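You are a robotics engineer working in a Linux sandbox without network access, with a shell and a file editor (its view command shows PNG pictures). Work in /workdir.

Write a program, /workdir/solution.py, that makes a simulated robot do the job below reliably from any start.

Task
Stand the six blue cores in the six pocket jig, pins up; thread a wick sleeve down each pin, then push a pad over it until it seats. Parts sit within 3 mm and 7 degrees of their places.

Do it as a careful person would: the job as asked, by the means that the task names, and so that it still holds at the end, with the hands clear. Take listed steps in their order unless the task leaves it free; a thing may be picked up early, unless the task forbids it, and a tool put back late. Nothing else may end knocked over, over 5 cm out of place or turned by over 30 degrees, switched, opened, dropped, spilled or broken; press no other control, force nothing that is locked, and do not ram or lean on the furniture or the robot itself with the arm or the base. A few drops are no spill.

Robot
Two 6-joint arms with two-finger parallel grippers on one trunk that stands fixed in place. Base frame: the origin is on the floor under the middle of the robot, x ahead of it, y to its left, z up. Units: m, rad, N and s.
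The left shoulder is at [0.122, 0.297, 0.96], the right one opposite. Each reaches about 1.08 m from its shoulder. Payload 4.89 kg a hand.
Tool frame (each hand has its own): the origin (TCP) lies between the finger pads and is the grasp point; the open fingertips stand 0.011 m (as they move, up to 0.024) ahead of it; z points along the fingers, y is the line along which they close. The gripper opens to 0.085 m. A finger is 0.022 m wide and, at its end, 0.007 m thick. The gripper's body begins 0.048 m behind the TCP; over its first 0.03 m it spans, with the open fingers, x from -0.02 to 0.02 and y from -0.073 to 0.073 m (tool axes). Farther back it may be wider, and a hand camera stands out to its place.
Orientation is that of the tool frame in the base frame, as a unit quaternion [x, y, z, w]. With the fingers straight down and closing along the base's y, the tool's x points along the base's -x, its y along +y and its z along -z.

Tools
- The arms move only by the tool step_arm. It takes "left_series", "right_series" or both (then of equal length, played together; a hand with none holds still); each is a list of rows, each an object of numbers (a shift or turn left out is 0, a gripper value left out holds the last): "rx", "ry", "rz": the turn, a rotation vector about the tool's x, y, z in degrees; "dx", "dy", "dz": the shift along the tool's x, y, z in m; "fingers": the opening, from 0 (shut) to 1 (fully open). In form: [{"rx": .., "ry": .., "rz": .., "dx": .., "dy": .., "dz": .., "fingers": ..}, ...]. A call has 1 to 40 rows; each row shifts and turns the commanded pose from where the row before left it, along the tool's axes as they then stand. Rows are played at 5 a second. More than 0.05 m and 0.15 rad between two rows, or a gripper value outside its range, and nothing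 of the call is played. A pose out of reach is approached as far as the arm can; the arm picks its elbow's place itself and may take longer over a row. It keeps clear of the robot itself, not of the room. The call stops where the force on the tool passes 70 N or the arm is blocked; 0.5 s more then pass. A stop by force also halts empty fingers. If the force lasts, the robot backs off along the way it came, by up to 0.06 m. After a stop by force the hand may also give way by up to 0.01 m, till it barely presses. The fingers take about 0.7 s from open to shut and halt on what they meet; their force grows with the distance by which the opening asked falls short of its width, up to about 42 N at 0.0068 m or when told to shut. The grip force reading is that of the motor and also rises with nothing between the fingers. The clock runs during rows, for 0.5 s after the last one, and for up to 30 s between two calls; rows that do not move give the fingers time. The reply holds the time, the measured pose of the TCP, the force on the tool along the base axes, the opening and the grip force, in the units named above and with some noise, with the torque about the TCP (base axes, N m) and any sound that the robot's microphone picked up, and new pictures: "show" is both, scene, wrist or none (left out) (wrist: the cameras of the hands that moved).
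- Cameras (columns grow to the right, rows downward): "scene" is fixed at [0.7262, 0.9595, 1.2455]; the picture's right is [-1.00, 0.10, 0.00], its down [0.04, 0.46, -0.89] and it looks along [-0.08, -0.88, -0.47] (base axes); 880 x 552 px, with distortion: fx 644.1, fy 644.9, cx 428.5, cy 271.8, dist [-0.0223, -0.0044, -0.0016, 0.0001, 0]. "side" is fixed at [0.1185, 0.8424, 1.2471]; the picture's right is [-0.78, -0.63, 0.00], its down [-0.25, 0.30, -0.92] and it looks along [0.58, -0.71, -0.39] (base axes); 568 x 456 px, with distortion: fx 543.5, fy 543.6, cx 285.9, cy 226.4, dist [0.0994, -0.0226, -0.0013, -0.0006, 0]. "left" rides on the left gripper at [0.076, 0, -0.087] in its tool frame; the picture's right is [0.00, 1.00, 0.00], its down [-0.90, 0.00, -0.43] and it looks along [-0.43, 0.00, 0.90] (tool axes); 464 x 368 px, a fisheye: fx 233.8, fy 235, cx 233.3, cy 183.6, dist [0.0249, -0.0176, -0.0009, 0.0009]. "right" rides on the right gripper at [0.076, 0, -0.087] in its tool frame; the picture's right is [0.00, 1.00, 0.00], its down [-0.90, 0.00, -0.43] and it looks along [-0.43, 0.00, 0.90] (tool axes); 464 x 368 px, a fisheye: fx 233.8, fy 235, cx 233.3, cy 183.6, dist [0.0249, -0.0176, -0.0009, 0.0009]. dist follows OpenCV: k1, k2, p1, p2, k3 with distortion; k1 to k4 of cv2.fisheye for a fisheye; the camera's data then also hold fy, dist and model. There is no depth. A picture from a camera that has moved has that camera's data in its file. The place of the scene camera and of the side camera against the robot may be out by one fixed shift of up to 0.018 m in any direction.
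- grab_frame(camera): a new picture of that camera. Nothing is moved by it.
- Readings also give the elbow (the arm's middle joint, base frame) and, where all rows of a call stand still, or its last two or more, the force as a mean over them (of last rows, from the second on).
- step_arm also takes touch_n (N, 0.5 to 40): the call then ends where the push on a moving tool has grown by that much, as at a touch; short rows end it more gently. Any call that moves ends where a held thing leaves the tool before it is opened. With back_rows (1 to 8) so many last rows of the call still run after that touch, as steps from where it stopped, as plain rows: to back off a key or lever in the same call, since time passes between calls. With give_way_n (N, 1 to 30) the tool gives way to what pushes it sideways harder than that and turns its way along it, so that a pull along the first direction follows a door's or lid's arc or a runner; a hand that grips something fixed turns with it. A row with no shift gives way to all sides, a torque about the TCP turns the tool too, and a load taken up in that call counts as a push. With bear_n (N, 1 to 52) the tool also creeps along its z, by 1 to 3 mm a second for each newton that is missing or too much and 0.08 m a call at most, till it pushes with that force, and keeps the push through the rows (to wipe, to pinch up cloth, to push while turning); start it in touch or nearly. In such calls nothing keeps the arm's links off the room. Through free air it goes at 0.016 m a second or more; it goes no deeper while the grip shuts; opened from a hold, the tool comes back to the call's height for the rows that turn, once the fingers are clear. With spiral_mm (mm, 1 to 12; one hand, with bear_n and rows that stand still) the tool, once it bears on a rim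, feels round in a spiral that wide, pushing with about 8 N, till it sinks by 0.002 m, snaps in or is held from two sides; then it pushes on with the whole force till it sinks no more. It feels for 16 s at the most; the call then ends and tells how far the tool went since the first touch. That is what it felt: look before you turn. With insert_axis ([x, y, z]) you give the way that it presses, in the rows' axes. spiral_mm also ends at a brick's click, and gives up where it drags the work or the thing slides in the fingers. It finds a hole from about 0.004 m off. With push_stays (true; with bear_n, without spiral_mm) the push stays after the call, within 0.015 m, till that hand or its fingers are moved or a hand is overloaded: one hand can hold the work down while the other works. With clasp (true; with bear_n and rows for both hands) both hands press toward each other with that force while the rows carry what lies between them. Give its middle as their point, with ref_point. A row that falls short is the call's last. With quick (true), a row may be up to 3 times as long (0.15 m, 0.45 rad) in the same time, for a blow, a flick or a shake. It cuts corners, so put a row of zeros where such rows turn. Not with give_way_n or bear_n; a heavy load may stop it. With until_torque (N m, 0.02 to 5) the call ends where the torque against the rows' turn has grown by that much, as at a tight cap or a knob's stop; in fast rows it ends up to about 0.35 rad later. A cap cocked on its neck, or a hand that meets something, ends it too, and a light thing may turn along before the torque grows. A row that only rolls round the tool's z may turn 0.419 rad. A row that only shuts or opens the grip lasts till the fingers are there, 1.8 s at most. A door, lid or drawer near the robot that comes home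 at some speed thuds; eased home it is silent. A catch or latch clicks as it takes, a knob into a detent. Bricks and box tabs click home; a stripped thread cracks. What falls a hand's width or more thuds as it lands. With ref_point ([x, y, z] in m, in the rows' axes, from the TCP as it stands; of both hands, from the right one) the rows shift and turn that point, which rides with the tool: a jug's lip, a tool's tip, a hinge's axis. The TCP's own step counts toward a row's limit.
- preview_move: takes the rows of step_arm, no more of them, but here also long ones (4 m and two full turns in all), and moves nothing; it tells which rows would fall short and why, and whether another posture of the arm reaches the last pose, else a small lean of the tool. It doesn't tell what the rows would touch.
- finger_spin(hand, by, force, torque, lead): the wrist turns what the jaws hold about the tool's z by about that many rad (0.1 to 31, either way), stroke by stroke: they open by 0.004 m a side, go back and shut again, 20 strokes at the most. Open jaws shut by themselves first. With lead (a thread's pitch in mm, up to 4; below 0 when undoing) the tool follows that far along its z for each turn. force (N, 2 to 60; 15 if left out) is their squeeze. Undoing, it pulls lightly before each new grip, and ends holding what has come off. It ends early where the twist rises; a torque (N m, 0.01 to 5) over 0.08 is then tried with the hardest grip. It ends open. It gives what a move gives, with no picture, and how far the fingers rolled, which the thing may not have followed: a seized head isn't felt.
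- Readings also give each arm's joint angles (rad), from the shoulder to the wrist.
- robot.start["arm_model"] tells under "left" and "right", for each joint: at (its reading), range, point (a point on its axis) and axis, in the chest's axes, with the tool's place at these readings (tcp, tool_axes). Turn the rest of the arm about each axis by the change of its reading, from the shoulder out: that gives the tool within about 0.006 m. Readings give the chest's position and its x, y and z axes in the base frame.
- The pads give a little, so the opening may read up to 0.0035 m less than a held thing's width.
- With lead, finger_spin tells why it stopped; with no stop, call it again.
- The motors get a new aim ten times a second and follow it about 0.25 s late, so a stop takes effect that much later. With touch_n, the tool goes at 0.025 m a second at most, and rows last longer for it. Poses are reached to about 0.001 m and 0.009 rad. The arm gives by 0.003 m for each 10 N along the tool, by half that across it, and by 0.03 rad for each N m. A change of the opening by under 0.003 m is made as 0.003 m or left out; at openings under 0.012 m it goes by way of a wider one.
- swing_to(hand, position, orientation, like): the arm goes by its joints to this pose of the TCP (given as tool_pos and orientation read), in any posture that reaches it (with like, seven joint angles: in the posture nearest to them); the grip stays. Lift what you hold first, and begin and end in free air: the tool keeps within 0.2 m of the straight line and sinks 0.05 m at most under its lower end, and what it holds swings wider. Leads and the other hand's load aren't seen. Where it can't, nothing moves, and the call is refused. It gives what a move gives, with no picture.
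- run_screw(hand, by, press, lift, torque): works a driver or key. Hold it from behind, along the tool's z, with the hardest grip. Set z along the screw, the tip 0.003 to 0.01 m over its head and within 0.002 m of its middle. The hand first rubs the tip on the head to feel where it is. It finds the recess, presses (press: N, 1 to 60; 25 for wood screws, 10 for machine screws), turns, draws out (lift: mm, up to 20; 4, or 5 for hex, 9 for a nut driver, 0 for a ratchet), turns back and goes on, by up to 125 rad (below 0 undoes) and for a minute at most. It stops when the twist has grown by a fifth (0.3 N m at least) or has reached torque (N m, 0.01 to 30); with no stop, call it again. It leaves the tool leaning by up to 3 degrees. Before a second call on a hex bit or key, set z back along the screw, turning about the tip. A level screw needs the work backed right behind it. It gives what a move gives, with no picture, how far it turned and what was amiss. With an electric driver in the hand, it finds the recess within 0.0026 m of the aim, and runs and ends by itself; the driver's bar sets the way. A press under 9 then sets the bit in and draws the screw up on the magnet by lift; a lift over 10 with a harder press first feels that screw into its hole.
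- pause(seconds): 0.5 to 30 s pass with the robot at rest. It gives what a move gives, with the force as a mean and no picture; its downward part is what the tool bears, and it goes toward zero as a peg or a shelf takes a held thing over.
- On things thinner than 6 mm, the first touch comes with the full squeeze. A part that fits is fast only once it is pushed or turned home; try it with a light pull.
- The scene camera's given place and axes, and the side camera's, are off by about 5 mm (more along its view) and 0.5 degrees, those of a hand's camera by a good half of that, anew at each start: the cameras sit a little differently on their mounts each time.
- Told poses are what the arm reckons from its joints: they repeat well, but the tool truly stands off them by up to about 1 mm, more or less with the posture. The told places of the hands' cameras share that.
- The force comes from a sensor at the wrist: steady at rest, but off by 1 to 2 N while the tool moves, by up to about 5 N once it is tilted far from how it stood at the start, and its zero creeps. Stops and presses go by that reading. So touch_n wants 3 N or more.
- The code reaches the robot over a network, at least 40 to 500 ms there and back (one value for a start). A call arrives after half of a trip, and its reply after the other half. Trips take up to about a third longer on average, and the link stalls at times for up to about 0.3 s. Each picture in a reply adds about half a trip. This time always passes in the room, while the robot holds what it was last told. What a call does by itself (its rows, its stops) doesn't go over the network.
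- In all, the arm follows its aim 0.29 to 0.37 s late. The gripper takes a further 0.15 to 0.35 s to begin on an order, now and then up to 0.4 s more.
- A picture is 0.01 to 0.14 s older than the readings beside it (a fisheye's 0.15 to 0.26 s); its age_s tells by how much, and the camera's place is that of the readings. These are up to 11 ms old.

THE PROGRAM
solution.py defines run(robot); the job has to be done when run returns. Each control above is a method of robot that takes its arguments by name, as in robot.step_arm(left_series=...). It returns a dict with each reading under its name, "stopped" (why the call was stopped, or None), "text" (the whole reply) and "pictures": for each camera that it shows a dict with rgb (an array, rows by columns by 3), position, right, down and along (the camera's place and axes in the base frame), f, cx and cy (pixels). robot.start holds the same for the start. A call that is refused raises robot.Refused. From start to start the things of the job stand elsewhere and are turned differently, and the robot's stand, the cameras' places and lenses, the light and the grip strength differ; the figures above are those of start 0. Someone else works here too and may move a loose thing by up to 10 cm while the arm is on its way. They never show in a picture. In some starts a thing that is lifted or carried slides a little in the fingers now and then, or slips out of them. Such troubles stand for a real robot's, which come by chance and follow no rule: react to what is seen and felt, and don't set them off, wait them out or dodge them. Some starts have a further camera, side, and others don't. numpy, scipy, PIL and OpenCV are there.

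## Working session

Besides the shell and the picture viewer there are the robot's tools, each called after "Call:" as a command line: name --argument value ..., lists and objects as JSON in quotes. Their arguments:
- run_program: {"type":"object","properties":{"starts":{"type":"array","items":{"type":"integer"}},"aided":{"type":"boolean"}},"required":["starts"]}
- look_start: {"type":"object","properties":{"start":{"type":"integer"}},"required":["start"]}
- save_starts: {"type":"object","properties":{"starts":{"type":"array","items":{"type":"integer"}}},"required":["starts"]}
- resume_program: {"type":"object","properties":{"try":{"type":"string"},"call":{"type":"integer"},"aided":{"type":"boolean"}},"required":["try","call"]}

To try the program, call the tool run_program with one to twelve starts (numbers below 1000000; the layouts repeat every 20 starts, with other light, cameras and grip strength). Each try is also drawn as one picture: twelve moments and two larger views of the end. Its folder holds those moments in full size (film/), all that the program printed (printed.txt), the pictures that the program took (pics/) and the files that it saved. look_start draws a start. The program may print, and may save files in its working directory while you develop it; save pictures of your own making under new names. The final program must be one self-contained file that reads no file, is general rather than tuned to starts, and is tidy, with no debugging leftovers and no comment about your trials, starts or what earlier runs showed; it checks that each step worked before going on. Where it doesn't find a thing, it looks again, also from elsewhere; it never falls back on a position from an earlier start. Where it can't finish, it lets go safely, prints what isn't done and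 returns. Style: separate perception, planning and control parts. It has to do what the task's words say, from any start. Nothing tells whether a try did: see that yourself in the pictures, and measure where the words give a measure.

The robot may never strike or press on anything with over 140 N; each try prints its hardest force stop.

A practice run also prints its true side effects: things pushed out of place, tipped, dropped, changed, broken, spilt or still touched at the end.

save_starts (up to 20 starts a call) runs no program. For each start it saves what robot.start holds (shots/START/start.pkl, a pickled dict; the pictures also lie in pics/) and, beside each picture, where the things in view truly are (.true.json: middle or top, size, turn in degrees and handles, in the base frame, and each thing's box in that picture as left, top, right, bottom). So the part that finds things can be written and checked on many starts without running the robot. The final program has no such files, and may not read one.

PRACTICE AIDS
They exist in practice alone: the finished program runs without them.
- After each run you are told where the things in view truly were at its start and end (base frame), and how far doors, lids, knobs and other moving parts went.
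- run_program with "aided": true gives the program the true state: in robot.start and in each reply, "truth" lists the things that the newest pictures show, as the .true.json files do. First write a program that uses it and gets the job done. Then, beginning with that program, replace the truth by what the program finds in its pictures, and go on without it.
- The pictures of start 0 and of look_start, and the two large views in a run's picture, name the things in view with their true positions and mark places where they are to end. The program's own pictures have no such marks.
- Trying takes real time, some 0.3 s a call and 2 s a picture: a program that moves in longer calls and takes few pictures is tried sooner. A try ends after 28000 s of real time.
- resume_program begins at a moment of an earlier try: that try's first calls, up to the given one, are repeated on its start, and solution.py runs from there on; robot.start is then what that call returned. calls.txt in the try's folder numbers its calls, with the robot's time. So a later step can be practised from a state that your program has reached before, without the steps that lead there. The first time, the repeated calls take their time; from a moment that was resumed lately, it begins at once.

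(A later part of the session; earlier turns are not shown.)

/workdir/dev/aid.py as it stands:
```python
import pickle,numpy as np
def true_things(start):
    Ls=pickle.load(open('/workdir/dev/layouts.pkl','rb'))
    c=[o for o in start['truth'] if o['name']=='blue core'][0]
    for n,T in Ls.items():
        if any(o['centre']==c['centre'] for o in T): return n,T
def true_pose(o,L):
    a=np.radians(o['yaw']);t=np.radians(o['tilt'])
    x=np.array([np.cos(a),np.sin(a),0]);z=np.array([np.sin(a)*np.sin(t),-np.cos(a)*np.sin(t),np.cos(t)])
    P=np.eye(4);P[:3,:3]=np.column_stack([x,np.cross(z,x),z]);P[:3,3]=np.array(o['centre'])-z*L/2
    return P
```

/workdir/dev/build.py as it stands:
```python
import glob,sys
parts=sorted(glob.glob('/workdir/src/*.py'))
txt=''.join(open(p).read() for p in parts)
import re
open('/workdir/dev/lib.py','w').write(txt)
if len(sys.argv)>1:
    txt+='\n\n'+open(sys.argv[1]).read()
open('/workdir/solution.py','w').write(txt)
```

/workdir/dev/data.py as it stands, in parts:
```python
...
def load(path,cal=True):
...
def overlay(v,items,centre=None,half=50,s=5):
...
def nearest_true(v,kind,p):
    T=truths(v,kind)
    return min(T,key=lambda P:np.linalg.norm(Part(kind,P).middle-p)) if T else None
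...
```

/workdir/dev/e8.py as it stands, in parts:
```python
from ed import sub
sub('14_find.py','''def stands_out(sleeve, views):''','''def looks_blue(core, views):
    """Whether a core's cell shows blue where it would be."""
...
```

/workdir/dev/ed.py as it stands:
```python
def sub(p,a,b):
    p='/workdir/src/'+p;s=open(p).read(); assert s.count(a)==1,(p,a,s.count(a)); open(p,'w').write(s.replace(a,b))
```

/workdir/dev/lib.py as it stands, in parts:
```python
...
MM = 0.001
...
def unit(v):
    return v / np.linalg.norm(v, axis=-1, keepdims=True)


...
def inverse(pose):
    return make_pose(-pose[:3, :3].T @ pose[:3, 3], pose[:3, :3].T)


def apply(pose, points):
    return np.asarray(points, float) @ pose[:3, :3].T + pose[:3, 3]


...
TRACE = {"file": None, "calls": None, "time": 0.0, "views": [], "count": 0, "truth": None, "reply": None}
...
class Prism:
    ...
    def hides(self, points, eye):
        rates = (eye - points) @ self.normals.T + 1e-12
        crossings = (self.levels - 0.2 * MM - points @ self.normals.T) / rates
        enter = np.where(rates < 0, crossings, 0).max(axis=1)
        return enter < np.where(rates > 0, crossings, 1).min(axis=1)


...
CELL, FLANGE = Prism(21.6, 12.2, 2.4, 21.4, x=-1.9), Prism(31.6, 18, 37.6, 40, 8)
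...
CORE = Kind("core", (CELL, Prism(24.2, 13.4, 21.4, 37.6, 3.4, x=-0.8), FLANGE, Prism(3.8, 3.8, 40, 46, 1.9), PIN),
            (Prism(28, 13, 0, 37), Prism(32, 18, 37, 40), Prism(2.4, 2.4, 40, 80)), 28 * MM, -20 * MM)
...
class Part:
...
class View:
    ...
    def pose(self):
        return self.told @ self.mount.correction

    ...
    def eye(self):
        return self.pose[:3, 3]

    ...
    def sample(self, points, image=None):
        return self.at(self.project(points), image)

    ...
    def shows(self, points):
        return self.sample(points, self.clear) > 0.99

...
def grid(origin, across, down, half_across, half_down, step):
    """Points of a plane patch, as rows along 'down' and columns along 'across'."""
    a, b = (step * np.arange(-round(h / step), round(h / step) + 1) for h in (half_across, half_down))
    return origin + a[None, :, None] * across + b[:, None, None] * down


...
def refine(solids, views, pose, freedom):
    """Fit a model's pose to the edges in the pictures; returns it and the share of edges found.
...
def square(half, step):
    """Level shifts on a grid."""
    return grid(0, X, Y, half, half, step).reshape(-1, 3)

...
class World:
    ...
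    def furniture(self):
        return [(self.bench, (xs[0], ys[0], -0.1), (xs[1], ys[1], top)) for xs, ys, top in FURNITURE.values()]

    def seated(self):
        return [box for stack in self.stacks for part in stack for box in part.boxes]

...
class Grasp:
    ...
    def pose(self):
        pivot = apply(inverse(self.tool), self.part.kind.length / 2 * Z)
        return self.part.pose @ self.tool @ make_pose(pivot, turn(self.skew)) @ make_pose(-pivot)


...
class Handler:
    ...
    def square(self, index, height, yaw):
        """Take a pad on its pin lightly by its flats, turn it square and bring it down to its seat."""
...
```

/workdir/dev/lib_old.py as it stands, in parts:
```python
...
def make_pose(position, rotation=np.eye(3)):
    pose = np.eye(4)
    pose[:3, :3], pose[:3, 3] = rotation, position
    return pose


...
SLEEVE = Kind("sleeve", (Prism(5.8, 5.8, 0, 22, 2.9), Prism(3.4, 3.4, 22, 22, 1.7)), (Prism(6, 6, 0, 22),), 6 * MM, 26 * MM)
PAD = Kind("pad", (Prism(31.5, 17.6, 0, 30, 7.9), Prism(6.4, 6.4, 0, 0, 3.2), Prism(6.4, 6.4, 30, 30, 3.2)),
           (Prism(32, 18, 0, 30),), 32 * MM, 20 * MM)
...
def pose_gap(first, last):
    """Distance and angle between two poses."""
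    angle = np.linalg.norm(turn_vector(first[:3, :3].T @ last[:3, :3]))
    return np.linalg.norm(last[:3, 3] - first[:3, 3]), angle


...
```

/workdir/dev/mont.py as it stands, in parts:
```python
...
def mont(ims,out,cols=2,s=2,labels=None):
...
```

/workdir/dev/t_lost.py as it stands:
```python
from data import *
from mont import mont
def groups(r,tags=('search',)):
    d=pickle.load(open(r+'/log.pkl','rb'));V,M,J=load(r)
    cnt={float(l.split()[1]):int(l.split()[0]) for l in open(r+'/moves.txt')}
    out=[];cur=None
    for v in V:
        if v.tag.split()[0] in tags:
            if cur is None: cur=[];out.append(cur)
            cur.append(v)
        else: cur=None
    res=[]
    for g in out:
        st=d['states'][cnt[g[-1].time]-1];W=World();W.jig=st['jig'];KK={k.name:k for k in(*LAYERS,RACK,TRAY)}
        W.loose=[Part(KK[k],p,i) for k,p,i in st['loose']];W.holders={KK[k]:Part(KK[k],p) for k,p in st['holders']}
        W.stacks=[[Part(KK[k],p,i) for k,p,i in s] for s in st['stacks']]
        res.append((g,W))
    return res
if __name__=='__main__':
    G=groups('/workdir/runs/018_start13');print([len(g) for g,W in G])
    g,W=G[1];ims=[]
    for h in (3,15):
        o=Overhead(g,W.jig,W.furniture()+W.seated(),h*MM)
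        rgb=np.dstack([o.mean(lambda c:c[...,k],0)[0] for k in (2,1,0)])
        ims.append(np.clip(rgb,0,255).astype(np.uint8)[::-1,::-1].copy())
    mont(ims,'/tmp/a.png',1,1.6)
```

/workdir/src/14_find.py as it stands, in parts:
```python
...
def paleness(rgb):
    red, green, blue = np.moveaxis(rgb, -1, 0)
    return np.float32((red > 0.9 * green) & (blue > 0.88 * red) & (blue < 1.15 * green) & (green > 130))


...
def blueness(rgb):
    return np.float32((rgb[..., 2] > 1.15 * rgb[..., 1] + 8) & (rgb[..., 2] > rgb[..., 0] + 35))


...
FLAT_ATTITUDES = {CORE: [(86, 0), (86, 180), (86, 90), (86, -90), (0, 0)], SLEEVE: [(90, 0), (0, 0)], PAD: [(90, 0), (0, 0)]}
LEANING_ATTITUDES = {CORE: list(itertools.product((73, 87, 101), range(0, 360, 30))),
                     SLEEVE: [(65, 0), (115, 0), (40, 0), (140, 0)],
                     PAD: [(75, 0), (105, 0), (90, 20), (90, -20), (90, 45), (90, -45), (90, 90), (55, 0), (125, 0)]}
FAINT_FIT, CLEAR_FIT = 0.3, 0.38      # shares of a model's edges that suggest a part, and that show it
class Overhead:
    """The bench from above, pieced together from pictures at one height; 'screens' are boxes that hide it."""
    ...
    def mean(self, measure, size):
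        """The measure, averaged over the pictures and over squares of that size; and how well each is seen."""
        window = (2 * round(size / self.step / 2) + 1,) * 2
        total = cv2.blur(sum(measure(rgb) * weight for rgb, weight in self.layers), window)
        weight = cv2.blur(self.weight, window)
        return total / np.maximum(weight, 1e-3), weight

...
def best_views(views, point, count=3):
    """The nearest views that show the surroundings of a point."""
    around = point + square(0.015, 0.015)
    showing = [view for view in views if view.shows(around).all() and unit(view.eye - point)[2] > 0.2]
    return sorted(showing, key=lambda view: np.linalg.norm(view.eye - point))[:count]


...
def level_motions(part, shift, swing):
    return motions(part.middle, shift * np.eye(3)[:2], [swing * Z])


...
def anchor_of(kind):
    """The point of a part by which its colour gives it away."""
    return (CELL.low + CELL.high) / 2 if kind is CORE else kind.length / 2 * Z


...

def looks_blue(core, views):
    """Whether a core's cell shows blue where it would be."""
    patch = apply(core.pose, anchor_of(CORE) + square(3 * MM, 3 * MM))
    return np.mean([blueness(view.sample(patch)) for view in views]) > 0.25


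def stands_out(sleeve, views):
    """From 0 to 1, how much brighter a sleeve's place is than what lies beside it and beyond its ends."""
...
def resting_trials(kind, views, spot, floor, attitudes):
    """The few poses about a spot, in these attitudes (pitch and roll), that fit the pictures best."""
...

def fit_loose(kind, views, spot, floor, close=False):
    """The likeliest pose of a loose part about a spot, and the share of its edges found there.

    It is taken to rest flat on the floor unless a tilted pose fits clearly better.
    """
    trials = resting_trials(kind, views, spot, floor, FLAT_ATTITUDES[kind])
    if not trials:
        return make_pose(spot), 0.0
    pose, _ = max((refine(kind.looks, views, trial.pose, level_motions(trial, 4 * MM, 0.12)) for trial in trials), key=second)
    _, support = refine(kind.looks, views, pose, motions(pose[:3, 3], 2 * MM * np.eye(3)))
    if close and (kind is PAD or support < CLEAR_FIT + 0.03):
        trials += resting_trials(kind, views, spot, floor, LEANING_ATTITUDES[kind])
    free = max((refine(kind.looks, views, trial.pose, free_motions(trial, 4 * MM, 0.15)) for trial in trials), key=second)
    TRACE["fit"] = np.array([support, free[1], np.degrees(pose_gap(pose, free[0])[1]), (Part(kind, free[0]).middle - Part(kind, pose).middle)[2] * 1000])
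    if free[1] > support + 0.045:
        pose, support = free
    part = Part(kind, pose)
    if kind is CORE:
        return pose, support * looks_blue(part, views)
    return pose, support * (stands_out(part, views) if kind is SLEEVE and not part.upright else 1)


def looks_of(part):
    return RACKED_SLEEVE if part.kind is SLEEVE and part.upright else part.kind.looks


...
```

View /workdir/runs/020_start119/film.png

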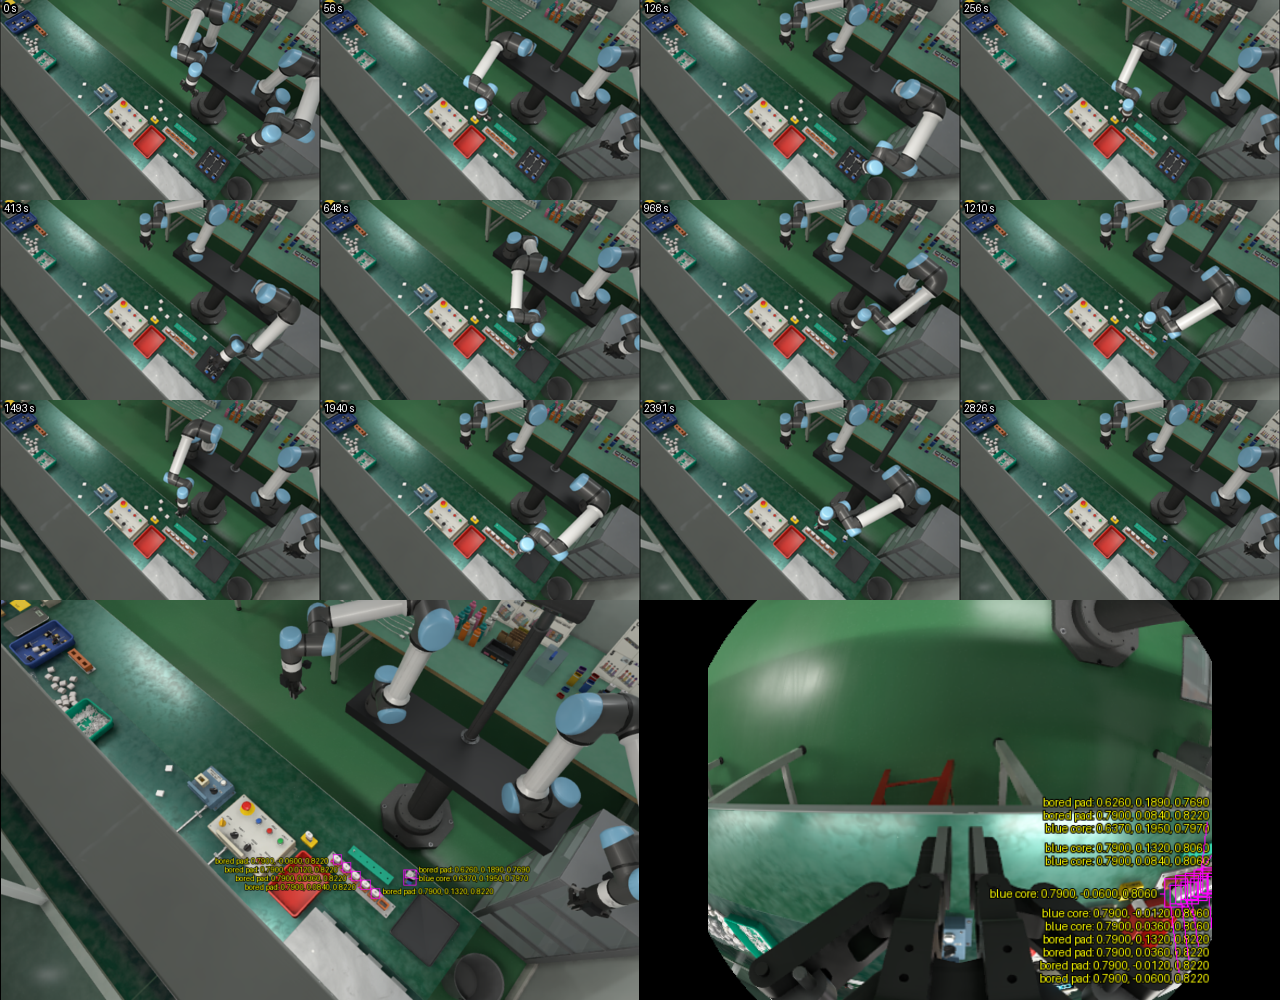

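```bash
cd /workdir; sed -n '1,6p;92,130p' runs/020_start119/trace.txt | cut -c1-200; sed -n '198,224p' runs/020_start119/trace.txt | grep -E "pad"| cut -c1-200
```

```text
20.8 #6 calibrate 820 [2.32 2.68 1.06] [-0.19  0.17 -0.16] [790.51  60.46 787.19] 90.12 rms px 0.12 shift 0.67
51.0 #14 calibrate 818 [ 0.47 -1.09 -0.01] [-0.21 -0.   -0.21] [789.34  60.14 785.82] 90.1 rms px 0.08 shift 0.34
60.9 #17 holder rack 57.15 0.37
60.9 #17 holder tray 28.64 0.51
60.9 #17   racked 0.45 True
60.9 #17   racked 0.43 True
192.1 #51 SETBACK a pad has slipped out of the left hand
227.8 #61 holder rack 61.84 0.74
227.8 #61 holder tray 32.46 0.5
227.8 #61   racked 0.54 True
227.8 #61   racked 0.48 True
227.8 #61   racked 0.55 True
227.8 #61   racked 0.55 True
227.8 #61   racked 0.55 True
227.8 #61   racked 0.62 True
227.8 #61   spot core [674.98 293.08 774.51] [ 0.54  0.54  1.5  -0.21]
227.8 #61   spot core [674.87 347.08 774.51] [0.54 0.56 2.71 0.82]
227.8 #61   spot core [824.74 414.87 774.51] [0.47 0.48 2.29 0.2 ]
227.8 #61   spot core [673.27 399.58 774.51] [0.58 0.59 2.51 0.94]
227.8 #61   spot core [826.36 354.87 774.51] [0.54 0.55 0.68 0.46]
227.8 #61   spot core [827.96 300.88 774.51] [ 0.62  0.63  1.68 -0.17]
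227.8 #61   spot pad [628.67 189.49 774.51] [0.5  0.51 1.3  1.85]
227.8 #61   spot pad [ 723.81 -141.82  774.51] [0.67 0.67 0.64 0.51]
227.8 #61   spot pad [618.68 -73.03 774.51] [ 0.66  0.66  1.31 -0.28]
227.8 #61   spot pad [ 763.17 -332.25  774.51] [0.69 0.72 3.36 0.35]
227.8 #61   spot pad [ 689.48 -231.89  774.51] [ 0.85  0.87 89.89 -0.4 ]
227.8 #61 stock sleeve [-98.16  85.55  16.  ]
227.8 #61 stock sleeve [-64.89  85.78  16.  ]
227.8 #61 stock sleeve [-30.54  87.18  16.  ]
227.8 #61 stock sleeve [ 3.09 88.4  16.  ]
227.8 #61 stock sleeve [37.96 90.28 16.  ]
227.8 #61 stock sleeve [72.18 91.17 16.  ]
227.8 #61 stock core [235.32  -8.69  13.08]
227.8 #61 stock core [346.02  88.53  13.08]
227.8 #61 stock core [289.95  87.34  13.08]
227.8 #61 stock core [233.74  86.94  13.08]
227.8 #61 stock core [291.18  -7.69  13.08]
227.8 #61 stock core [354.32  -5.73  13.08]
227.8 #61 stock pad [-293.03  100.95    8.73]
227.8 #61 stock pad [-394.08   29.37    8.73]
227.8 #61 stock pad [-203.54   66.77    8.73]
227.8 #61 stock pad [-135.09  170.6     8.73]
227.8 #61 stock pad [130.37 161.69   8.73]
247.3 #64   inspect pad True 3 0.56 T:[ 0.1 -0.2 -0.2] yaw 9/9 tilt 90/90 [ 0.56  0.56  2.65 -0.87]
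247.3 #64 transfer pad right None [-203.99   67.41    8.73] tool z [ 0.  0. -1.] x [-0.16  0.99  0.  ] 32.0 42.0 [0. 0. 0.]
725.0 #184   spot pad [ 689.49 -234.89  774.51] [ 0.88  0.88  0.67 -0.22]
725.0 #184   spot pad [ 761.67 -333.75  774.51] [ 0.75  0.76  1.25 -0.56]
725.0 #184   spot pad [ 699.82 -149.37  774.51] [ 0.86  0.86  2.25 -0.03]
725.0 #184   spot pad [617.18 -74.53 774.51] [ 0.76  0.76  1.19 -1.09]
725.0 #184   spot pad [ 634.08 -283.    774.51] [ 0.76  0.77  1.7  -0.28]
725.0 #184 stock pad [-293.27  101.96    8.73]
725.0 #184 stock pad [-209.96   90.26    8.73]
725.0 #184 stock pad [-340.04  158.79    8.73]
725.0 #184 stock pad [-135.25  172.34    8.73]
725.0 #184 stock pad [-394.34   30.37    8.73]
```

```bash
cd /workdir; cat dev/data.py dev/mont.py; cat dev/t_show.py
```

```text
import pickle,sys,glob,json
sys.path.insert(0,'/workdir/dev')
from lib import *
def survey_dir(n):
    return sorted(glob.glob('/workdir/runs/00[789]_start%d'%n))[-1]
def load(path,cal=True):
    d=pickle.load(open(path+'/log.pkl','rb'))
    M={}
    for h,(nom,cor,J) in d['cal'].items():
        M[h]=Mount(nom,cor if cal else np.eye(4),cal)
    V=[]
    for t,h,tag,pic,op,truth in d['views']:
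        v=View(pic,M[h],op);v.tag=tag;v.hand=h;v.time=t;v.truth=truth;V.append(v)
    return V,M,{h:c[2] for h,c in d['cal'].items()}
def truth0(n):
    out={}
    for f in glob.glob('/workdir/shots/%d/**/*.true.json'%n,recursive=True):
        t=json.load(open(f))
        for o in (t if isinstance(t,list) else t['things']):
            out[(o['name'],tuple(o.get('centre',o.get('top'))))]=o
    return list(out.values())
def bgr(v): return np.clip(v.rgb[...,::-1],0,255).astype(np.uint8).copy()
import lib,copy
lib.trace=lambda *a:None
def recal(path):
    V,M,J=load(path,False);J2={}
    for h in HANDS:
        J2[h]=calibrate([v for v in V if v.hand==h and v.tag=='cal'],J[h]);M[h].calibrated=True
    for v in V: v._clear=None
    return V,M,J2
def overlay(v,items,centre=None,half=50,s=5):
    c=v.project(items[0][1][:3,3] if centre is None else centre);x0,y0=(np.rint(c)-half).astype(int)
    im=cv2.copyMakeBorder(bgr(v),300,300,300,300,0)[max(y0+300,0):y0+300+2*half,max(x0+300,0):x0+300+2*half]
    if im.shape[:2]!=(2*half,2*half): return np.zeros((2*half*s,2*half*s,3),np.uint8)
    im=cv2.resize(im,None,fx=s,fy=s,interpolation=cv2.INTER_CUBIC)
    for k,(solids,pose) in enumerate(items):
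        p,_,_=outline(solids,v,pose)
        if len(p)==0: continue
        for q in (v.project(apply(pose,p))-[x0,y0]+0.5)*s-0.5: cv2.circle(im,tuple(np.rint(q*4).astype(int)),4,[(0,0,255),(0,255,255),(255,0,255)][k%3],-1,cv2.LINE_AA,2)
    return im
from aid import true_pose
NAME={'core':'blue core','sleeve':'long wick sleeve','pad':'bored pad'}
KIND={'core':CORE,'sleeve':SLEEVE,'pad':PAD}
def truths(v,kind): return [true_pose(o,kind.length) for o in v.truth or [] if o['name']==NAME[kind.name]]
def nearest_true(v,kind,p):
    T=truths(v,kind)
    return min(T,key=lambda P:np.linalg.norm(Part(kind,P).middle-p)) if T else None
def free6(P,kind,s=0.005,a=0.1): return motions(Part(kind,P).middle,np.eye(3)*s,np.eye(3)*a)
import sys,cv2,numpy as np
def mont(ims,out,cols=2,s=2,labels=None):
    ims=[cv2.resize(i,None,fx=s,fy=s,interpolation=cv2.INTER_CUBIC) if s!=1 else i.copy() for i in ims]
    h=max(i.shape[0] for i in ims);w=max(i.shape[1] for i in ims)
    rows=(len(ims)+cols-1)//cols
    M=np.zeros((rows*h,cols*w,3),np.uint8)
    for k,i in enumerate(ims):
        M[k//cols*h:k//cols*h+i.shape[0],k%cols*w:k%cols*w+i.shape[1]]=i
        if labels: cv2.putText(M,str(labels[k]),(k%cols*w+3,k//cols*h+14),0,0.45,(0,255,255),1)
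    cv2.imwrite(out,M)
if __name__=='__main__':
    mont([cv2.imread(f) for f in sys.argv[4:]],sys.argv[1],int(sys.argv[2]),float(sys.argv[3]),[f.split('/')[-1] for f in sys.argv[4:]])
from t_lost import *
def show(r,point,tmin=0,n=3,half=45,s=4,tmax=1e9):
    V,M,J=load(r);point=np.array(point)
    c=[v for v in V if tmax>v.time>tmin and v.tag.split()[0] in('search','inspect') and v.shows(point+square(0.01,0.01)).all()]
    c=sorted(c,key=lambda v:np.linalg.norm(v.eye-point));out=[]
    for v in c:
        if all(np.linalg.norm(v.eye-w.eye)>0.04 for w in out): out.append(v)
    T=[o for v in out[:n] for o in v.truth or [] if 'centre' in o and np.linalg.norm(o['centre']-point)<0.004][:1]
    print(r[-12:],[{k:o[k] for k in('name','centre','yaw','tilt')} for o in T])
    return [overlay(v,[],point,half,s) for v in out[:n]]
if __name__=='__main__':
    R='/workdir/runs/019_start'
    ims=show(R+'2',[0.656,0.325,0.78],450)+show(R+'7',[0.754,0.361,0.773],200)+show(R+'10',[0.872,0.345,0.773],300)+show(R+'12',[0.761,0.289,0.775],900)
    mont(ims,'/tmp/a.png',3,1)
    ims=show(R+'2',[0.704,0.089,0.766],1100,3,30,6)+show(R+'10',[0.726,0.095,0.771],700,3,30,6)+show(R+'15',[0.724,0.204,0.771],700,3,30,6)+show(R+'12',[0.653,0.139,0.771],1700,3,30,6)
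    mont(ims,'/tmp/b.png',3,1)
```

```bash
cd /workdir; cat > dev/t_a.py <<'EOF'
from t_lost import *
G=groups('/workdir/runs/020_start119');print([(g[0].time,len(g)) for g,W in G])
ims=[]
for g,W in G[1:3]:
    o=Overhead(g,W.jig,W.furniture()+W.seated(),14*MM)
    rgb=np.dstack([o.mean(lambda c:c[...,k],0)[0] for k in (2,1,0)])
    ims.append(np.clip(rgb,0,255).astype(np.uint8)[::-1,::-1].copy())
    s,w=o.mean(paleness,0)
    ims.append(np.dstack([np.clip(s*255,0,255)]*2+[np.clip(np.maximum(s*255,(w<0.05)*120),0,255)]).astype(np.uint8)[::-1,::-1].copy())
mont(ims,'/tmp/a.png',2,1.1)
EOF
python3 dev/t_a.py
```

```text
[(110.9, 9), (197.7, 9), (696.3, 9), (802.0, 9), (872.4, 15), (964.6, 9), (1033.5, 15), (1125.0, 9), (1330.4, 9), (1402.8, 9), (1927.1, 9), (1993.8, 15), (2085.7, 9), (2155.2, 9), (2222.9, 9), (2294.3, 9), (2365.7, 9), (2437.3, 9), (2508.1, 9), (2580.1, 9), (2644.2, 9), (2710.9, 9)]
```

View /tmp/a.png

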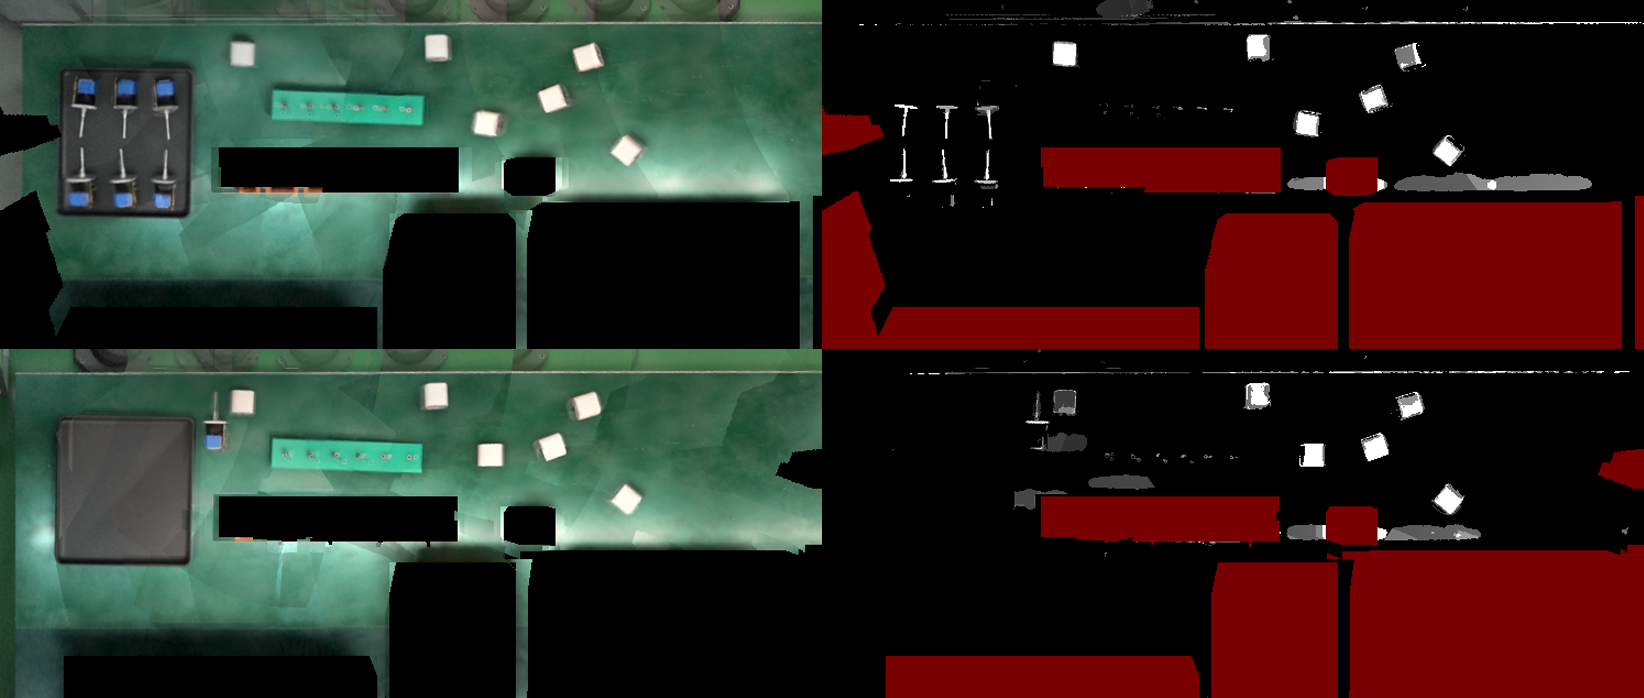

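```bash
cd /workdir; cat > dev/t_col.py <<'EOF'
from t_lost import *
import glob
from aid import true_pose
for r in sorted(glob.glob('/workdir/runs/01[78]_*'))+sorted(glob.glob('/workdir/runs/020_*')):
    try: V,M,J=load(r)
    except Exception as e: continue
    P=[];C=[]
    for v in V:
        if v.tag.split()[0] in('scan','search','cal') and v.truth:
            for o in v.truth:
                if o['name']=='bored pad' and o['centre'][2]<0.78:
                    p=np.array(o['centre'])+[0,0,0.006]
                    if v.shows(p+square(0.004,0.004)).all() and unit(v.eye-p)[2]>0.6: P.append(np.median(v.sample(p+square(0.004,0.004)),0))
                if o['name']=='blue core' and o['centre'][2]<0.78:
                    p=apply(true_pose(o,CORE.length),anchor_of(CORE))+[0,0,0.005]
                    if v.shows(p+square(0.003,0.003)).all() and unit(v.eye-p)[2]>0.7: C.append(np.median(v.sample(p+square(0.003,0.003)),0))
    P=np.array(P);C=np.array(C);q=lambda x:np.percentile(x,[5,50,95]).round(2)
    print(r[-12:],'pad r/g',q(P[:,0]/P[:,1]),'b/r',q(P[:,2]/P[:,0]),'b/g',q(P[:,2]/P[:,1]),'g',q(P[:,1]).round(),'| core b/g',q(C[:,2]/C[:,1]),'b-r',q(C[:,2]-C[:,0]).round())
EOF
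python3 dev/t_col.py 2>&1 | cut -c1-220
```

```text
s/017_start1 pad r/g [1.   1.04 1.06] b/r [0.93 0.93 1.  ] b/g [0.97 0.98 1.01] g [217. 239. 255.] | core b/g [1.54 1.65 1.73] b-r [124. 140. 148.]
/017_start22 pad r/g [0.95 0.97 1.01] b/r [0.99 1.04 1.16] b/g [1.   1.03 1.11] g [202. 223. 255.] | core b/g [1.37 1.87 1.94] b-r [105. 161. 185.]
s/017_start4 pad r/g [1.   1.   1.04] b/r [0.96 0.99 1.  ] b/g [0.98 1.   1.01] g [235. 254. 255.] | core b/g [1.33 1.71 1.78] b-r [ 96. 144. 170.]
s/017_start6 pad r/g [1.   1.01 1.01] b/r [0.99 0.99 1.  ] b/g [0.99 1.   1.  ] g [229. 247. 255.] | core b/g [1.17 1.27 1.36] b-r [107. 130. 150.]
s/018_start0 pad r/g [0.99 0.99 1.01] b/r [0.99 1.   1.  ] b/g [0.99 0.99 1.  ] g [231. 250. 255.] | core b/g [1.21 1.53 1.7 ] b-r [ 75. 142. 159.]
/018_start11 pad r/g [1.   1.01 1.03] b/r [0.99 0.99 1.  ] b/g [0.99 1.   1.02] g [208. 226. 255.] | core b/g [1.61 1.68 1.76] b-r [142. 157. 174.]
/018_start13 pad r/g [0.95 1.   1.02] b/r [0.99 1.   1.07] b/g [1.   1.   1.02] g [226. 250. 255.] | core b/g [1.09 1.6  1.83] b-r [ 37. 136. 153.]
/018_start14 pad r/g [0.96 1.   1.07] b/r [0.94 1.   1.08] b/g [0.99 1.   1.06] g [206. 250. 255.] | core b/g [1.43 1.79 1.85] b-r [113. 153. 174.]
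/018_start22 pad r/g [0.95 0.96 1.01] b/r [0.99 1.07 1.16] b/g [1.   1.04 1.11] g [196. 220. 254.] | core b/g [1.4  1.88 1.95] b-r [106. 155. 186.]
/018_start25 pad r/g [0.99 0.99 1.  ] b/r [1.   1.01 1.01] b/g [0.99 1.   1.  ] g [221. 249. 255.] | core b/g [1.48 1.57 1.62] b-r [139. 161. 175.]
s/018_start3 pad r/g [0.99 1.   1.01] b/r [1.   1.   1.04] b/g [1.   1.   1.04] g [209. 245. 255.] | core b/g [1.6  1.78 1.84] b-r [121. 132. 158.]
s/018_start6 pad r/g [0.99 1.   1.01] b/r [0.98 1.   1.01] b/g [0.99 1.   1.  ] g [233. 251. 255.] | core b/g [1.17 1.25 1.35] b-r [106. 127. 148.]
s/018_start8 pad r/g [1.   1.01 1.03] b/r [0.95 0.97 1.  ] b/g [0.97 0.98 1.  ] g [206. 244. 255.] | core b/g [1.45 1.58 1.67] b-r [103. 146. 156.]
s/018_start9 pad r/g [1.   1.   1.03] b/r [0.92 1.   1.  ] b/g [0.95 1.   1.  ] g [247. 255. 255.] | core b/g [1.3  1.51 1.63] b-r [ 98. 136. 163.]
020_start101 pad r/g [0.99 1.   1.02] b/r [1.   1.   1.03] b/g [1.   1.   1.03] g [233. 255. 255.] | core b/g [1.58 1.73 1.79] b-r [137. 150. 166.]
020_start104 pad r/g [1.   1.02 1.06] b/r [0.91 0.96 1.  ] b/g [0.96 0.98 1.  ] g [236. 250. 255.] | core b/g [1.31 1.59 1.66] b-r [ 90. 130. 147.]
020_start107 pad r/g [1.   1.   1.02] b/r [0.96 1.   1.  ] b/g [0.98 1.   1.  ] g [228. 254. 255.] | core b/g [1.01 1.47 1.68] b-r [ 22. 130. 153.]
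020_start108 pad r/g [1.   1.   1.04] b/r [0.98 1.   1.  ] b/g [1.   1.   1.01] g [184. 255. 255.] | core b/g [1.59 1.65 1.74] b-r [132. 142. 155.]
020_start110 pad r/g [0.98 0.99 1.02] b/r [0.99 1.03 1.04] b/g [1.   1.02 1.03] g [200. 222. 254.] | core b/g [1.57 1.7  1.75] b-r [125. 140. 157.]
020_start112 pad r/g [0.99 1.   1.  ] b/r [1.   1.   1.03] b/g [1.   1.   1.02] g [238. 255. 255.] | core b/g [1.39 1.72 1.8 ] b-r [104. 153. 170.]
020_start113 pad r/g [1.   1.01 1.04] b/r [0.96 1.   1.01] b/g [0.99 1.   1.02] g [214. 239. 255.] | core b/g [1.19 1.69 1.8 ] b-r [ 62. 127. 150.]
020_start115 pad r/g [0.99 1.   1.07] b/r [0.91 1.   1.01] b/g [0.97 1.   1.  ] g [228. 255. 255.] | core b/g [1.11 1.59 1.71] b-r [ 40. 131. 152.]
020_start116 pad r/g [1. 1. 1.] b/r [0.99 1.   1.02] b/g [0.99 1.   1.01] g [236. 255. 255.] | core b/g [1.6  1.69 1.74] b-r [151. 161. 174.]
020_start117 pad r/g [1.   1.   1.03] b/r [0.96 1.   1.01] b/g [0.99 1.   1.01] g [208. 250. 255.] | core b/g [1.61 1.67 1.74] b-r [130. 137. 147.]
020_start118 pad r/g [0.99 1.   1.02] b/r [0.98 1.   1.03] b/g [0.99 1.   1.02] g [240. 254. 255.] | core b/g [1.48 1.64 1.72] b-r [127. 149. 168.]
020_start119 pad r/g [0.99 1.01 1.1 ] b/r [0.85 0.97 1.01] b/g [0.93 0.98 1.  ] g [135. 221. 255.] | core b/g [1.4  1.69 1.76] b-r [ 93. 119. 139.]
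```

```bash
cd /workdir; cat > dev/t_a.py <<'EOF'
from t_lost import *
V,M,J=load('/workdir/runs/020_start119')
ims=[]
for t,pt in((517.2,[0.701,0.405,0.773]),(546.6,[0.795,0.406,0.773])):
    I=[v for v in V if v.tag=='inspect core' and v.time<=t+0.1][-3:]
    T=nearest_true(I[0],CORE,np.array(pt));spot=apply(T,anchor_of(CORE))
    for close in(False,True):
        P,s=fit_loose(CORE,I,spot,0.7645,close);print(s,TRACE['fit'],(Part(CORE,P).middle-Part(CORE,T).middle)*1000,np.degrees(np.arctan2(P[2,0],P[2,1])))
    print([v.eye.round(3) for v in I])
    ims+=[overlay(v,[(CORE.looks,P)],Part(CORE,P).middle,70,3) for v in I]
mont(ims,'/tmp/a.png',3,1)
EOF
python3 dev/t_a.py
```

```text
0.4506230513684947 [0.4  0.45 2.22 1.81] [-0.02  0.6   2.39] 0.8752407619718919
0.45161764358476375 [  0.4    0.45 160.26   2.53] [ 0.   -0.17  3.1 ] -160.2567305404165
[array([0.67, 0.34, 0.91]), array([0.63, 0.41, 0.91]), array([0.68, 0.47, 0.9 ])]
0.42425457825913804 [  0.42   0.45 178.42   1.42] [0.53 1.39 0.58] 180.0
0.42425457825913804 [  0.42   0.45 178.42   1.42] [0.53 1.39 0.58] 180.0
[array([0.77, 0.35, 0.91]), array([0.72, 0.42, 0.91]), array([0.77, 0.48, 0.91])]
```

View /tmp/a.png

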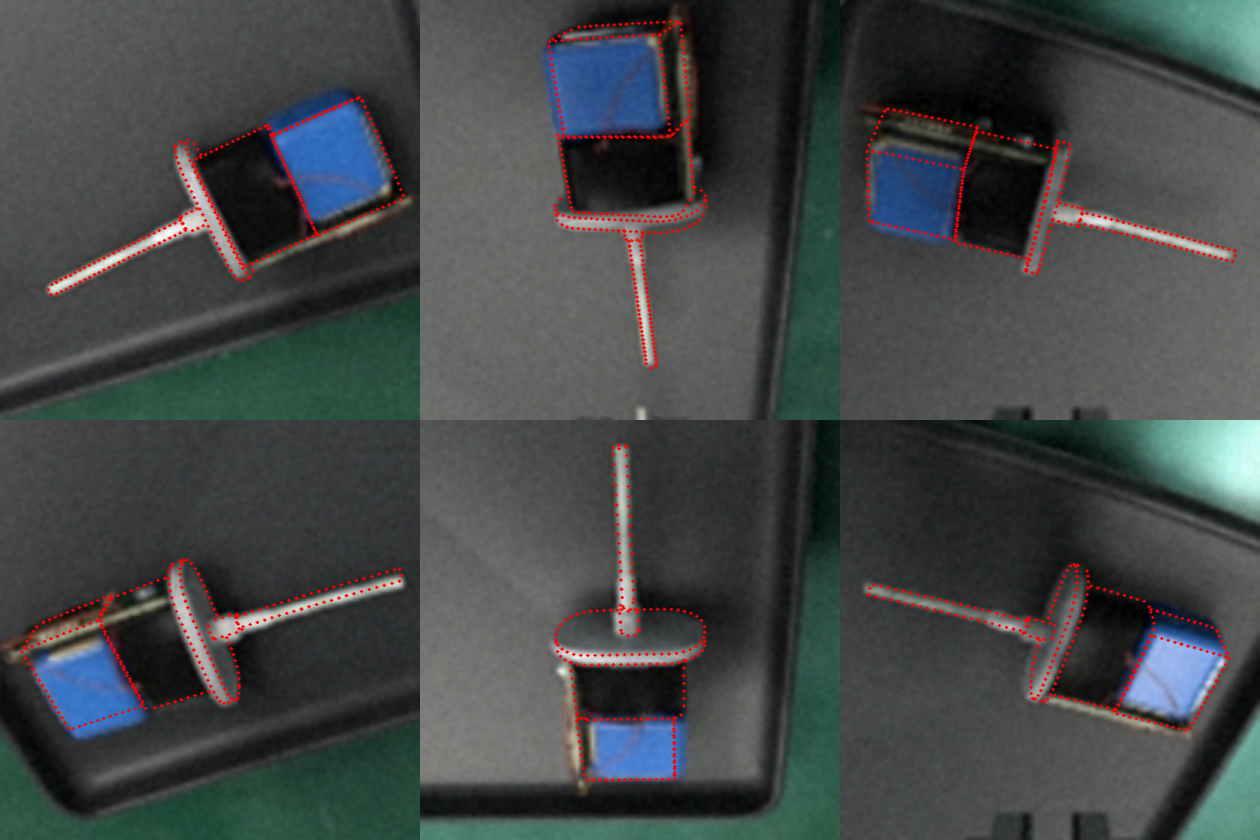

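```bash
cd /workdir/dev; cp lib.py lib_old.py; cat aid.py; cat > e9.py <<'EOF'
from ed import sub
sub('14_find.py','''    red, green, blue = np.moveaxis(rgb, -1, 0)
    return np.float32((red > 0.9 * green) & (blue > 0.88 * red) & (blue < 1.15 * green) & (green > 130))''','''    red, green, blue = np.moveaxis(rgb, -1, 0)
    neutral = (blue > 0.75 * red) & (blue < 1.25 * green) & (green > 110)
    return np.clip((red / np.maximum(green, 1) - 0.85) / 0.09, 0, 1) * neutral''')
sub('14_find.py','''def looks_blue(core, views):
    """Whether a core's cell shows blue where it would be."""
    patch = apply(core.pose, anchor_of(CORE) + square(3 * MM, 3 * MM))
    return np.mean([blueness(view.sample(patch)) for view in views]) > 0.25
''','''def blue_overlap(core, views):
    """From 0 to 1, how well a core's cell covers the blue about it: its edges alone hardly tell its two sides apart."""
    shared = total = 0.0
    for view in views:
        middle = apply(core.pose, anchor_of(CORE))
        right = unit(np.cross(view.pose[:3, 1], middle - view.eye))
        patch = grid(middle, right, unit(np.cross(middle - view.eye, right)), 19 * MM, 19 * MM, MM).reshape(-1, 3)
        eye, local = (apply(inverse(core.pose), points) for points in (view.eye, patch))
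        blue, cell = blueness(view.sample(patch)) > 0, CELL.hides(2 * local - eye, eye)
        shared, total = shared + (blue & cell).sum(), total + (blue | cell).sum()
    return shared / max(total, 1)
''')
EOF
python3 e9.py; python3 build.py exp_job.py; cat > t_flip.py <<'EOF'
from t_lost import *
import glob,time
def cases(pats):
  for r in sum((sorted(glob.glob('/workdir/runs/'+p)) for p in pats),[]):
    V,M,J=load(r)
    I=[v for v in V if v.tag=='inspect core' and v.truth];seen=[]
    for i in range(0,len(I)-2,3):
        vs=I[i:i+3]
        for o in vs[0].truth:
            if o['name']=='blue core' and 80<o['tilt']<92:
                P=true_pose(o,CORE.length);p=Part(CORE,P)
                near=best_views(vs,p.middle)
                if len(near)==3 and np.linalg.norm(near[2].eye-p.middle)<0.2 and all(np.linalg.norm(p.middle-s)>0.005 for s in seen):
                    seen.append(p.middle);yield r,P,near,J['left']
if __name__=='__main__':
  for r,P,near,J in cases(sys.argv[1:]):
    floor=P[2,3]-0.0065
    floor=J[2,3]-0.026+(0.004 if Part(CORE,P).middle[2]>0.771 else 0)
    tr=resting_trials(CORE,near,apply(P,anchor_of(CORE))+[0.001,-0.001,0],floor,FLAT_ATTITUDES[CORE])
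    out=[]
    for t in tr:
        Q,s=refine(CORE.looks,near,t.pose,level_motions(t,4*MM,0.12))
        out.append('%s %.2f %.2f'%('ok' if Q[:3,0]@P[:3,0]>0.9 else 'FL',s,blue_overlap(Part(CORE,Q),near)))
    print(r[-8:],' | '.join(out))
EOF
cd /workdir; python3 dev/t_flip.py 020_start119 020_start115 020_start107 018_start6 | cut -c1-150
```

```text
import pickle,numpy as np
def true_things(start):
    Ls=pickle.load(open('/workdir/dev/layouts.pkl','rb'))
    c=[o for o in start['truth'] if o['name']=='blue core'][0]
    for n,T in Ls.items():
        if any(o['centre']==c['centre'] for o in T): return n,T
def true_pose(o,L):
    a=np.radians(o['yaw']);t=np.radians(o['tilt'])
    x=np.array([np.cos(a),np.sin(a),0]);z=np.array([np.sin(a)*np.sin(t),-np.cos(a)*np.sin(t),np.cos(t)])
    P=np.eye(4);P[:3,:3]=np.column_stack([x,np.cross(z,x),z]);P[:3,3]=np.array(o['centre'])-z*L/2
    return P
start119 FL 0.37 0.54 | ok 0.38 0.60 | ok 0.38 0.60 | FL 0.38 0.53
start119 ok 0.37 0.78 | FL 0.33 0.78 | FL 0.35 0.71 | ok 0.38 0.79
start119 ok 0.41 0.59 | FL 0.38 0.55 | FL 0.40 0.52 | ok 0.36 0.58
start119 ok 0.41 0.78 | FL 0.36 0.77 | ok 0.41 0.77 | FL 0.38 0.65
start119 ok 0.40 0.75 | FL 0.37 0.68 | FL 0.34 0.70 | ok 0.37 0.75
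start119 ok 0.40 0.59 | FL 0.40 0.54 | FL 0.39 0.55 | ok 0.39 0.59
start119 ok 0.52 0.46 | FL 0.48 0.38 | FL 0.48 0.37 | ok 0.52 0.46
start119 ok 0.47 0.68 | FL 0.43 0.60 | FL 0.43 0.58 | ok 0.46 0.68
start115 ok 0.56 0.52 | FL 0.54 0.43 | FL 0.54 0.43 | ok 0.56 0.52
start115 FL 0.53 0.54 | ok 0.56 0.61 | ok 0.56 0.60 | FL 0.51 0.57
start115 ok 0.52 0.80 | FL 0.43 0.77 | ok 0.52 0.80 | FL 0.48 0.67
start115 ok 0.56 0.46 | FL 0.54 0.35 | FL 0.52 0.38 | ok 0.50 0.41
start115 ok 0.54 0.78 | FL 0.44 0.75 | ok 0.54 0.78 | FL 0.51 0.65
start115 ok 0.53 0.75 | FL 0.49 0.62 | FL 0.45 0.68 | ok 0.53 0.75
start107 ok 0.41 0.85 | FL 0.34 0.82 | FL 0.34 0.83 | ok 0.41 0.85
start107 ok 0.43 0.79 | FL 0.35 0.70 | FL 0.36 0.79 | ok 0.43 0.79
start107 ok 0.43 0.46 | FL 0.41 0.35 | ok 0.38 0.41 | FL 0.37 0.45
start107 ok 0.40 0.55 | FL 0.38 0.51 | FL 0.37 0.50 | ok 0.40 0.55
start107 ok 0.41 0.73 | FL 0.33 0.69 | ok 0.41 0.73 | FL 0.33 0.71
start107 FL 0.34 0.45 | ok 0.35 0.50 | ok 0.34 0.48 | FL 0.34 0.46
start107 ok 0.35 0.15 | FL 0.34 0.11 | FL 0.34 0.12 | ok 0.35 0.15
start107 ok 0.42 0.45 | FL 0.39 0.39 | FL 0.39 0.38 | ok 0.40 0.42
8_start6 ok 0.47 0.76 | FL 0.40 0.66 | FL 0.40 0.75 | ok 0.47 0.77
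8_start6 ok 0.44 0.58 | FL 0.43 0.48 | ok 0.44 0.58 | FL 0.40 0.47
8_start6 ok 0.47 0.47 | FL 0.45 0.39 | FL 0.45 0.40 | ok 0.42 0.44
8_start6 ok 0.47 0.47 | FL 0.45 0.38 | FL 0.46 0.39 | ok 0.44 0.45
8_start6 ok 0.43 0.81 | FL 0.37 0.78 | FL 0.38 0.71 | ok 0.43 0.81
8_start6 ok 0.46 0.54 | FL 0.46 0.45 | FL 0.46 0.45 | ok 0.45 0.47
```

```bash
cd /workdir/dev; cat > e10.py <<'EOF'
from ed import sub
import re
s=open('/workdir/src/14_find.py').read()
a=s.index('def fit_loose(');b=s.index('def looks_of(')
new='''def colour_credit(part, views):
    """By what to multiply the share of a loose part's edges found, for how well the colours there suit it."""
    if part.kind is CORE:
        overlap = blue_overlap(part, views)
        return (0.7 + 0.45 * overlap) * (overlap > 0.08)
    return stands_out(part, views) if part.kind is SLEEVE and not part.upright else 1.0


def fit_loose(kind, views, spot, floor, close=False):
    """The likeliest pose of a loose part about a spot, and the share of its edges found there.

    It is taken to rest flat on the floor unless a clearly different pose fits clearly better.
    """
    def fitted(trials, freedom):
        fits = (refine(kind.looks, views, trial.pose, freedom(trial, 4 * MM, 0.14)) for trial in trials)
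        return [(pose, support * colour_credit(Part(kind, pose), views)) for pose, support in fits]

    def like_flat(pose):
        rise = (Part(kind, pose).middle - Part(kind, flat).middle)[2]
        return abs(rise) < 3 * MM and np.abs(np.abs(pose[2, :3]) - np.abs(flat[2, :3])).max() < 0.1

    trials = resting_trials(kind, views, spot, floor, FLAT_ATTITUDES[kind])
    if not trials:
        return make_pose(spot), 0.0
    flat, support = max(fitted(trials, level_motions), key=second)
    fits = fitted([Part(kind, flat), *trials], free_motions)
    support = max([support] + [share for pose, share in fits if like_flat(pose)])
    if close and (kind is PAD or support < CLEAR_FIT + 0.03):
        fits += fitted(resting_trials(kind, views, spot, floor, LEANING_ATTITUDES[kind]), free_motions)
    free = max(fits, key=second)
    TRACE["fit"] = np.array([support, free[1], np.degrees(pose_gap(flat, free[0])[1]), (Part(kind, free[0]).middle - Part(kind, flat).middle)[2] * 1000])
    return free if free[1] > support + 0.045 else (flat, support)


'''
open('/workdir/src/14_find.py','w').write(s[:a]+new+s[b:])
sub('14_find.py','''        blue, cell = blueness(view.sample(patch)) > 0, CELL.hides(2 * local - eye, eye)
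''','''        blue, cell = blueness(view.sample(patch)) > 0, CELL.hides(2 * local - eye, eye)
        if eye[2] > CELL.high[2]:
            cell &= ~np.any([solid.hides(2 * local - eye, eye) for solid in CORE.looks[1:3]], axis=0)
''')
EOF
python3 e10.py; python3 build.py exp_job.py; cat > t_flip2.py <<'EOF'
from t_flip import *
import lib_old
def conv(v,L):
    w=copy.copy(v);w.__class__=L.View;return w
tot={'new':[],'old':[]}
for r,P,near,J in cases(sys.argv[1:]):
    floor=J[2,3]-0.026+(0.004 if Part(CORE,P).middle[2]>0.771 else 0)
    line=[]
    for name,L in(('new',lib),('old',lib_old)):
        Q,s=L.fit_loose(L.CORE,[conv(v,L) for v in near],apply(P,anchor_of(CORE))+[0.001,-0.001,0],floor,True)
        e=np.linalg.norm(Part(CORE,Q).middle-Part(CORE,P).middle)*1000;a=np.degrees(pose_gap(P,Q)[1])
        tot[name].append((e,a,s));line.append('%s %.1f %.0f %.2f'%(name,e,a,s))
    if max(tot['new'][-1][1],tot['old'][-1][1])>4 or tot['new'][-1][0]>2 or tot['new'][-1][2]<0.38: print(r[-8:],' | '.join(line),flush=True)
for k,v in tot.items():
    v=np.array(v);print(k,len(v),'bad',(v[:,1]>6).sum(),'pos',np.percentile(v[:,0],[50,90,100]),'sup',np.percentile(v[:,2],[0,10,50]))
EOF
cd /workdir; (python3 dev/t_flip2.py '020_start11*' > /tmp/p0.txt 2>&1 & python3 dev/t_flip2.py '020_start10*' '018_start[0-9]' > /tmp/p1.txt 2>&1; wait); cat /tmp/p0.txt /tmp/p1.txt
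```

```text
start113 new 0.8 1 0.49 | old 1.6 5 0.46
start118 new 2.2 0 0.56 | old 2.2 0 0.52
start118 new 2.1 0 0.54 | old 2.1 0 0.51
start118 new 1.7 1 0.20 | old 1.7 1 0.23
start119 new 0.9 1 0.47 | old 1.6 180 0.42
new 53 bad 0 pos [0.95 1.64 2.16] sup [0.2  0.47 0.54]
old 53 bad 1 pos [0.97 1.7  2.45] sup [0.23 0.44 0.5 ]
start107 new 0.8 0 0.29 | old 0.8 0 0.36
8_start6 new 0.9 0 0.50 | old 1.0 180 0.49
new 61 bad 0 pos [0.82 1.25 1.84] sup [0.29 0.49 0.53]
old 61 bad 1 pos [0.85 1.39 2.07] sup [0.36 0.45 0.51]
```

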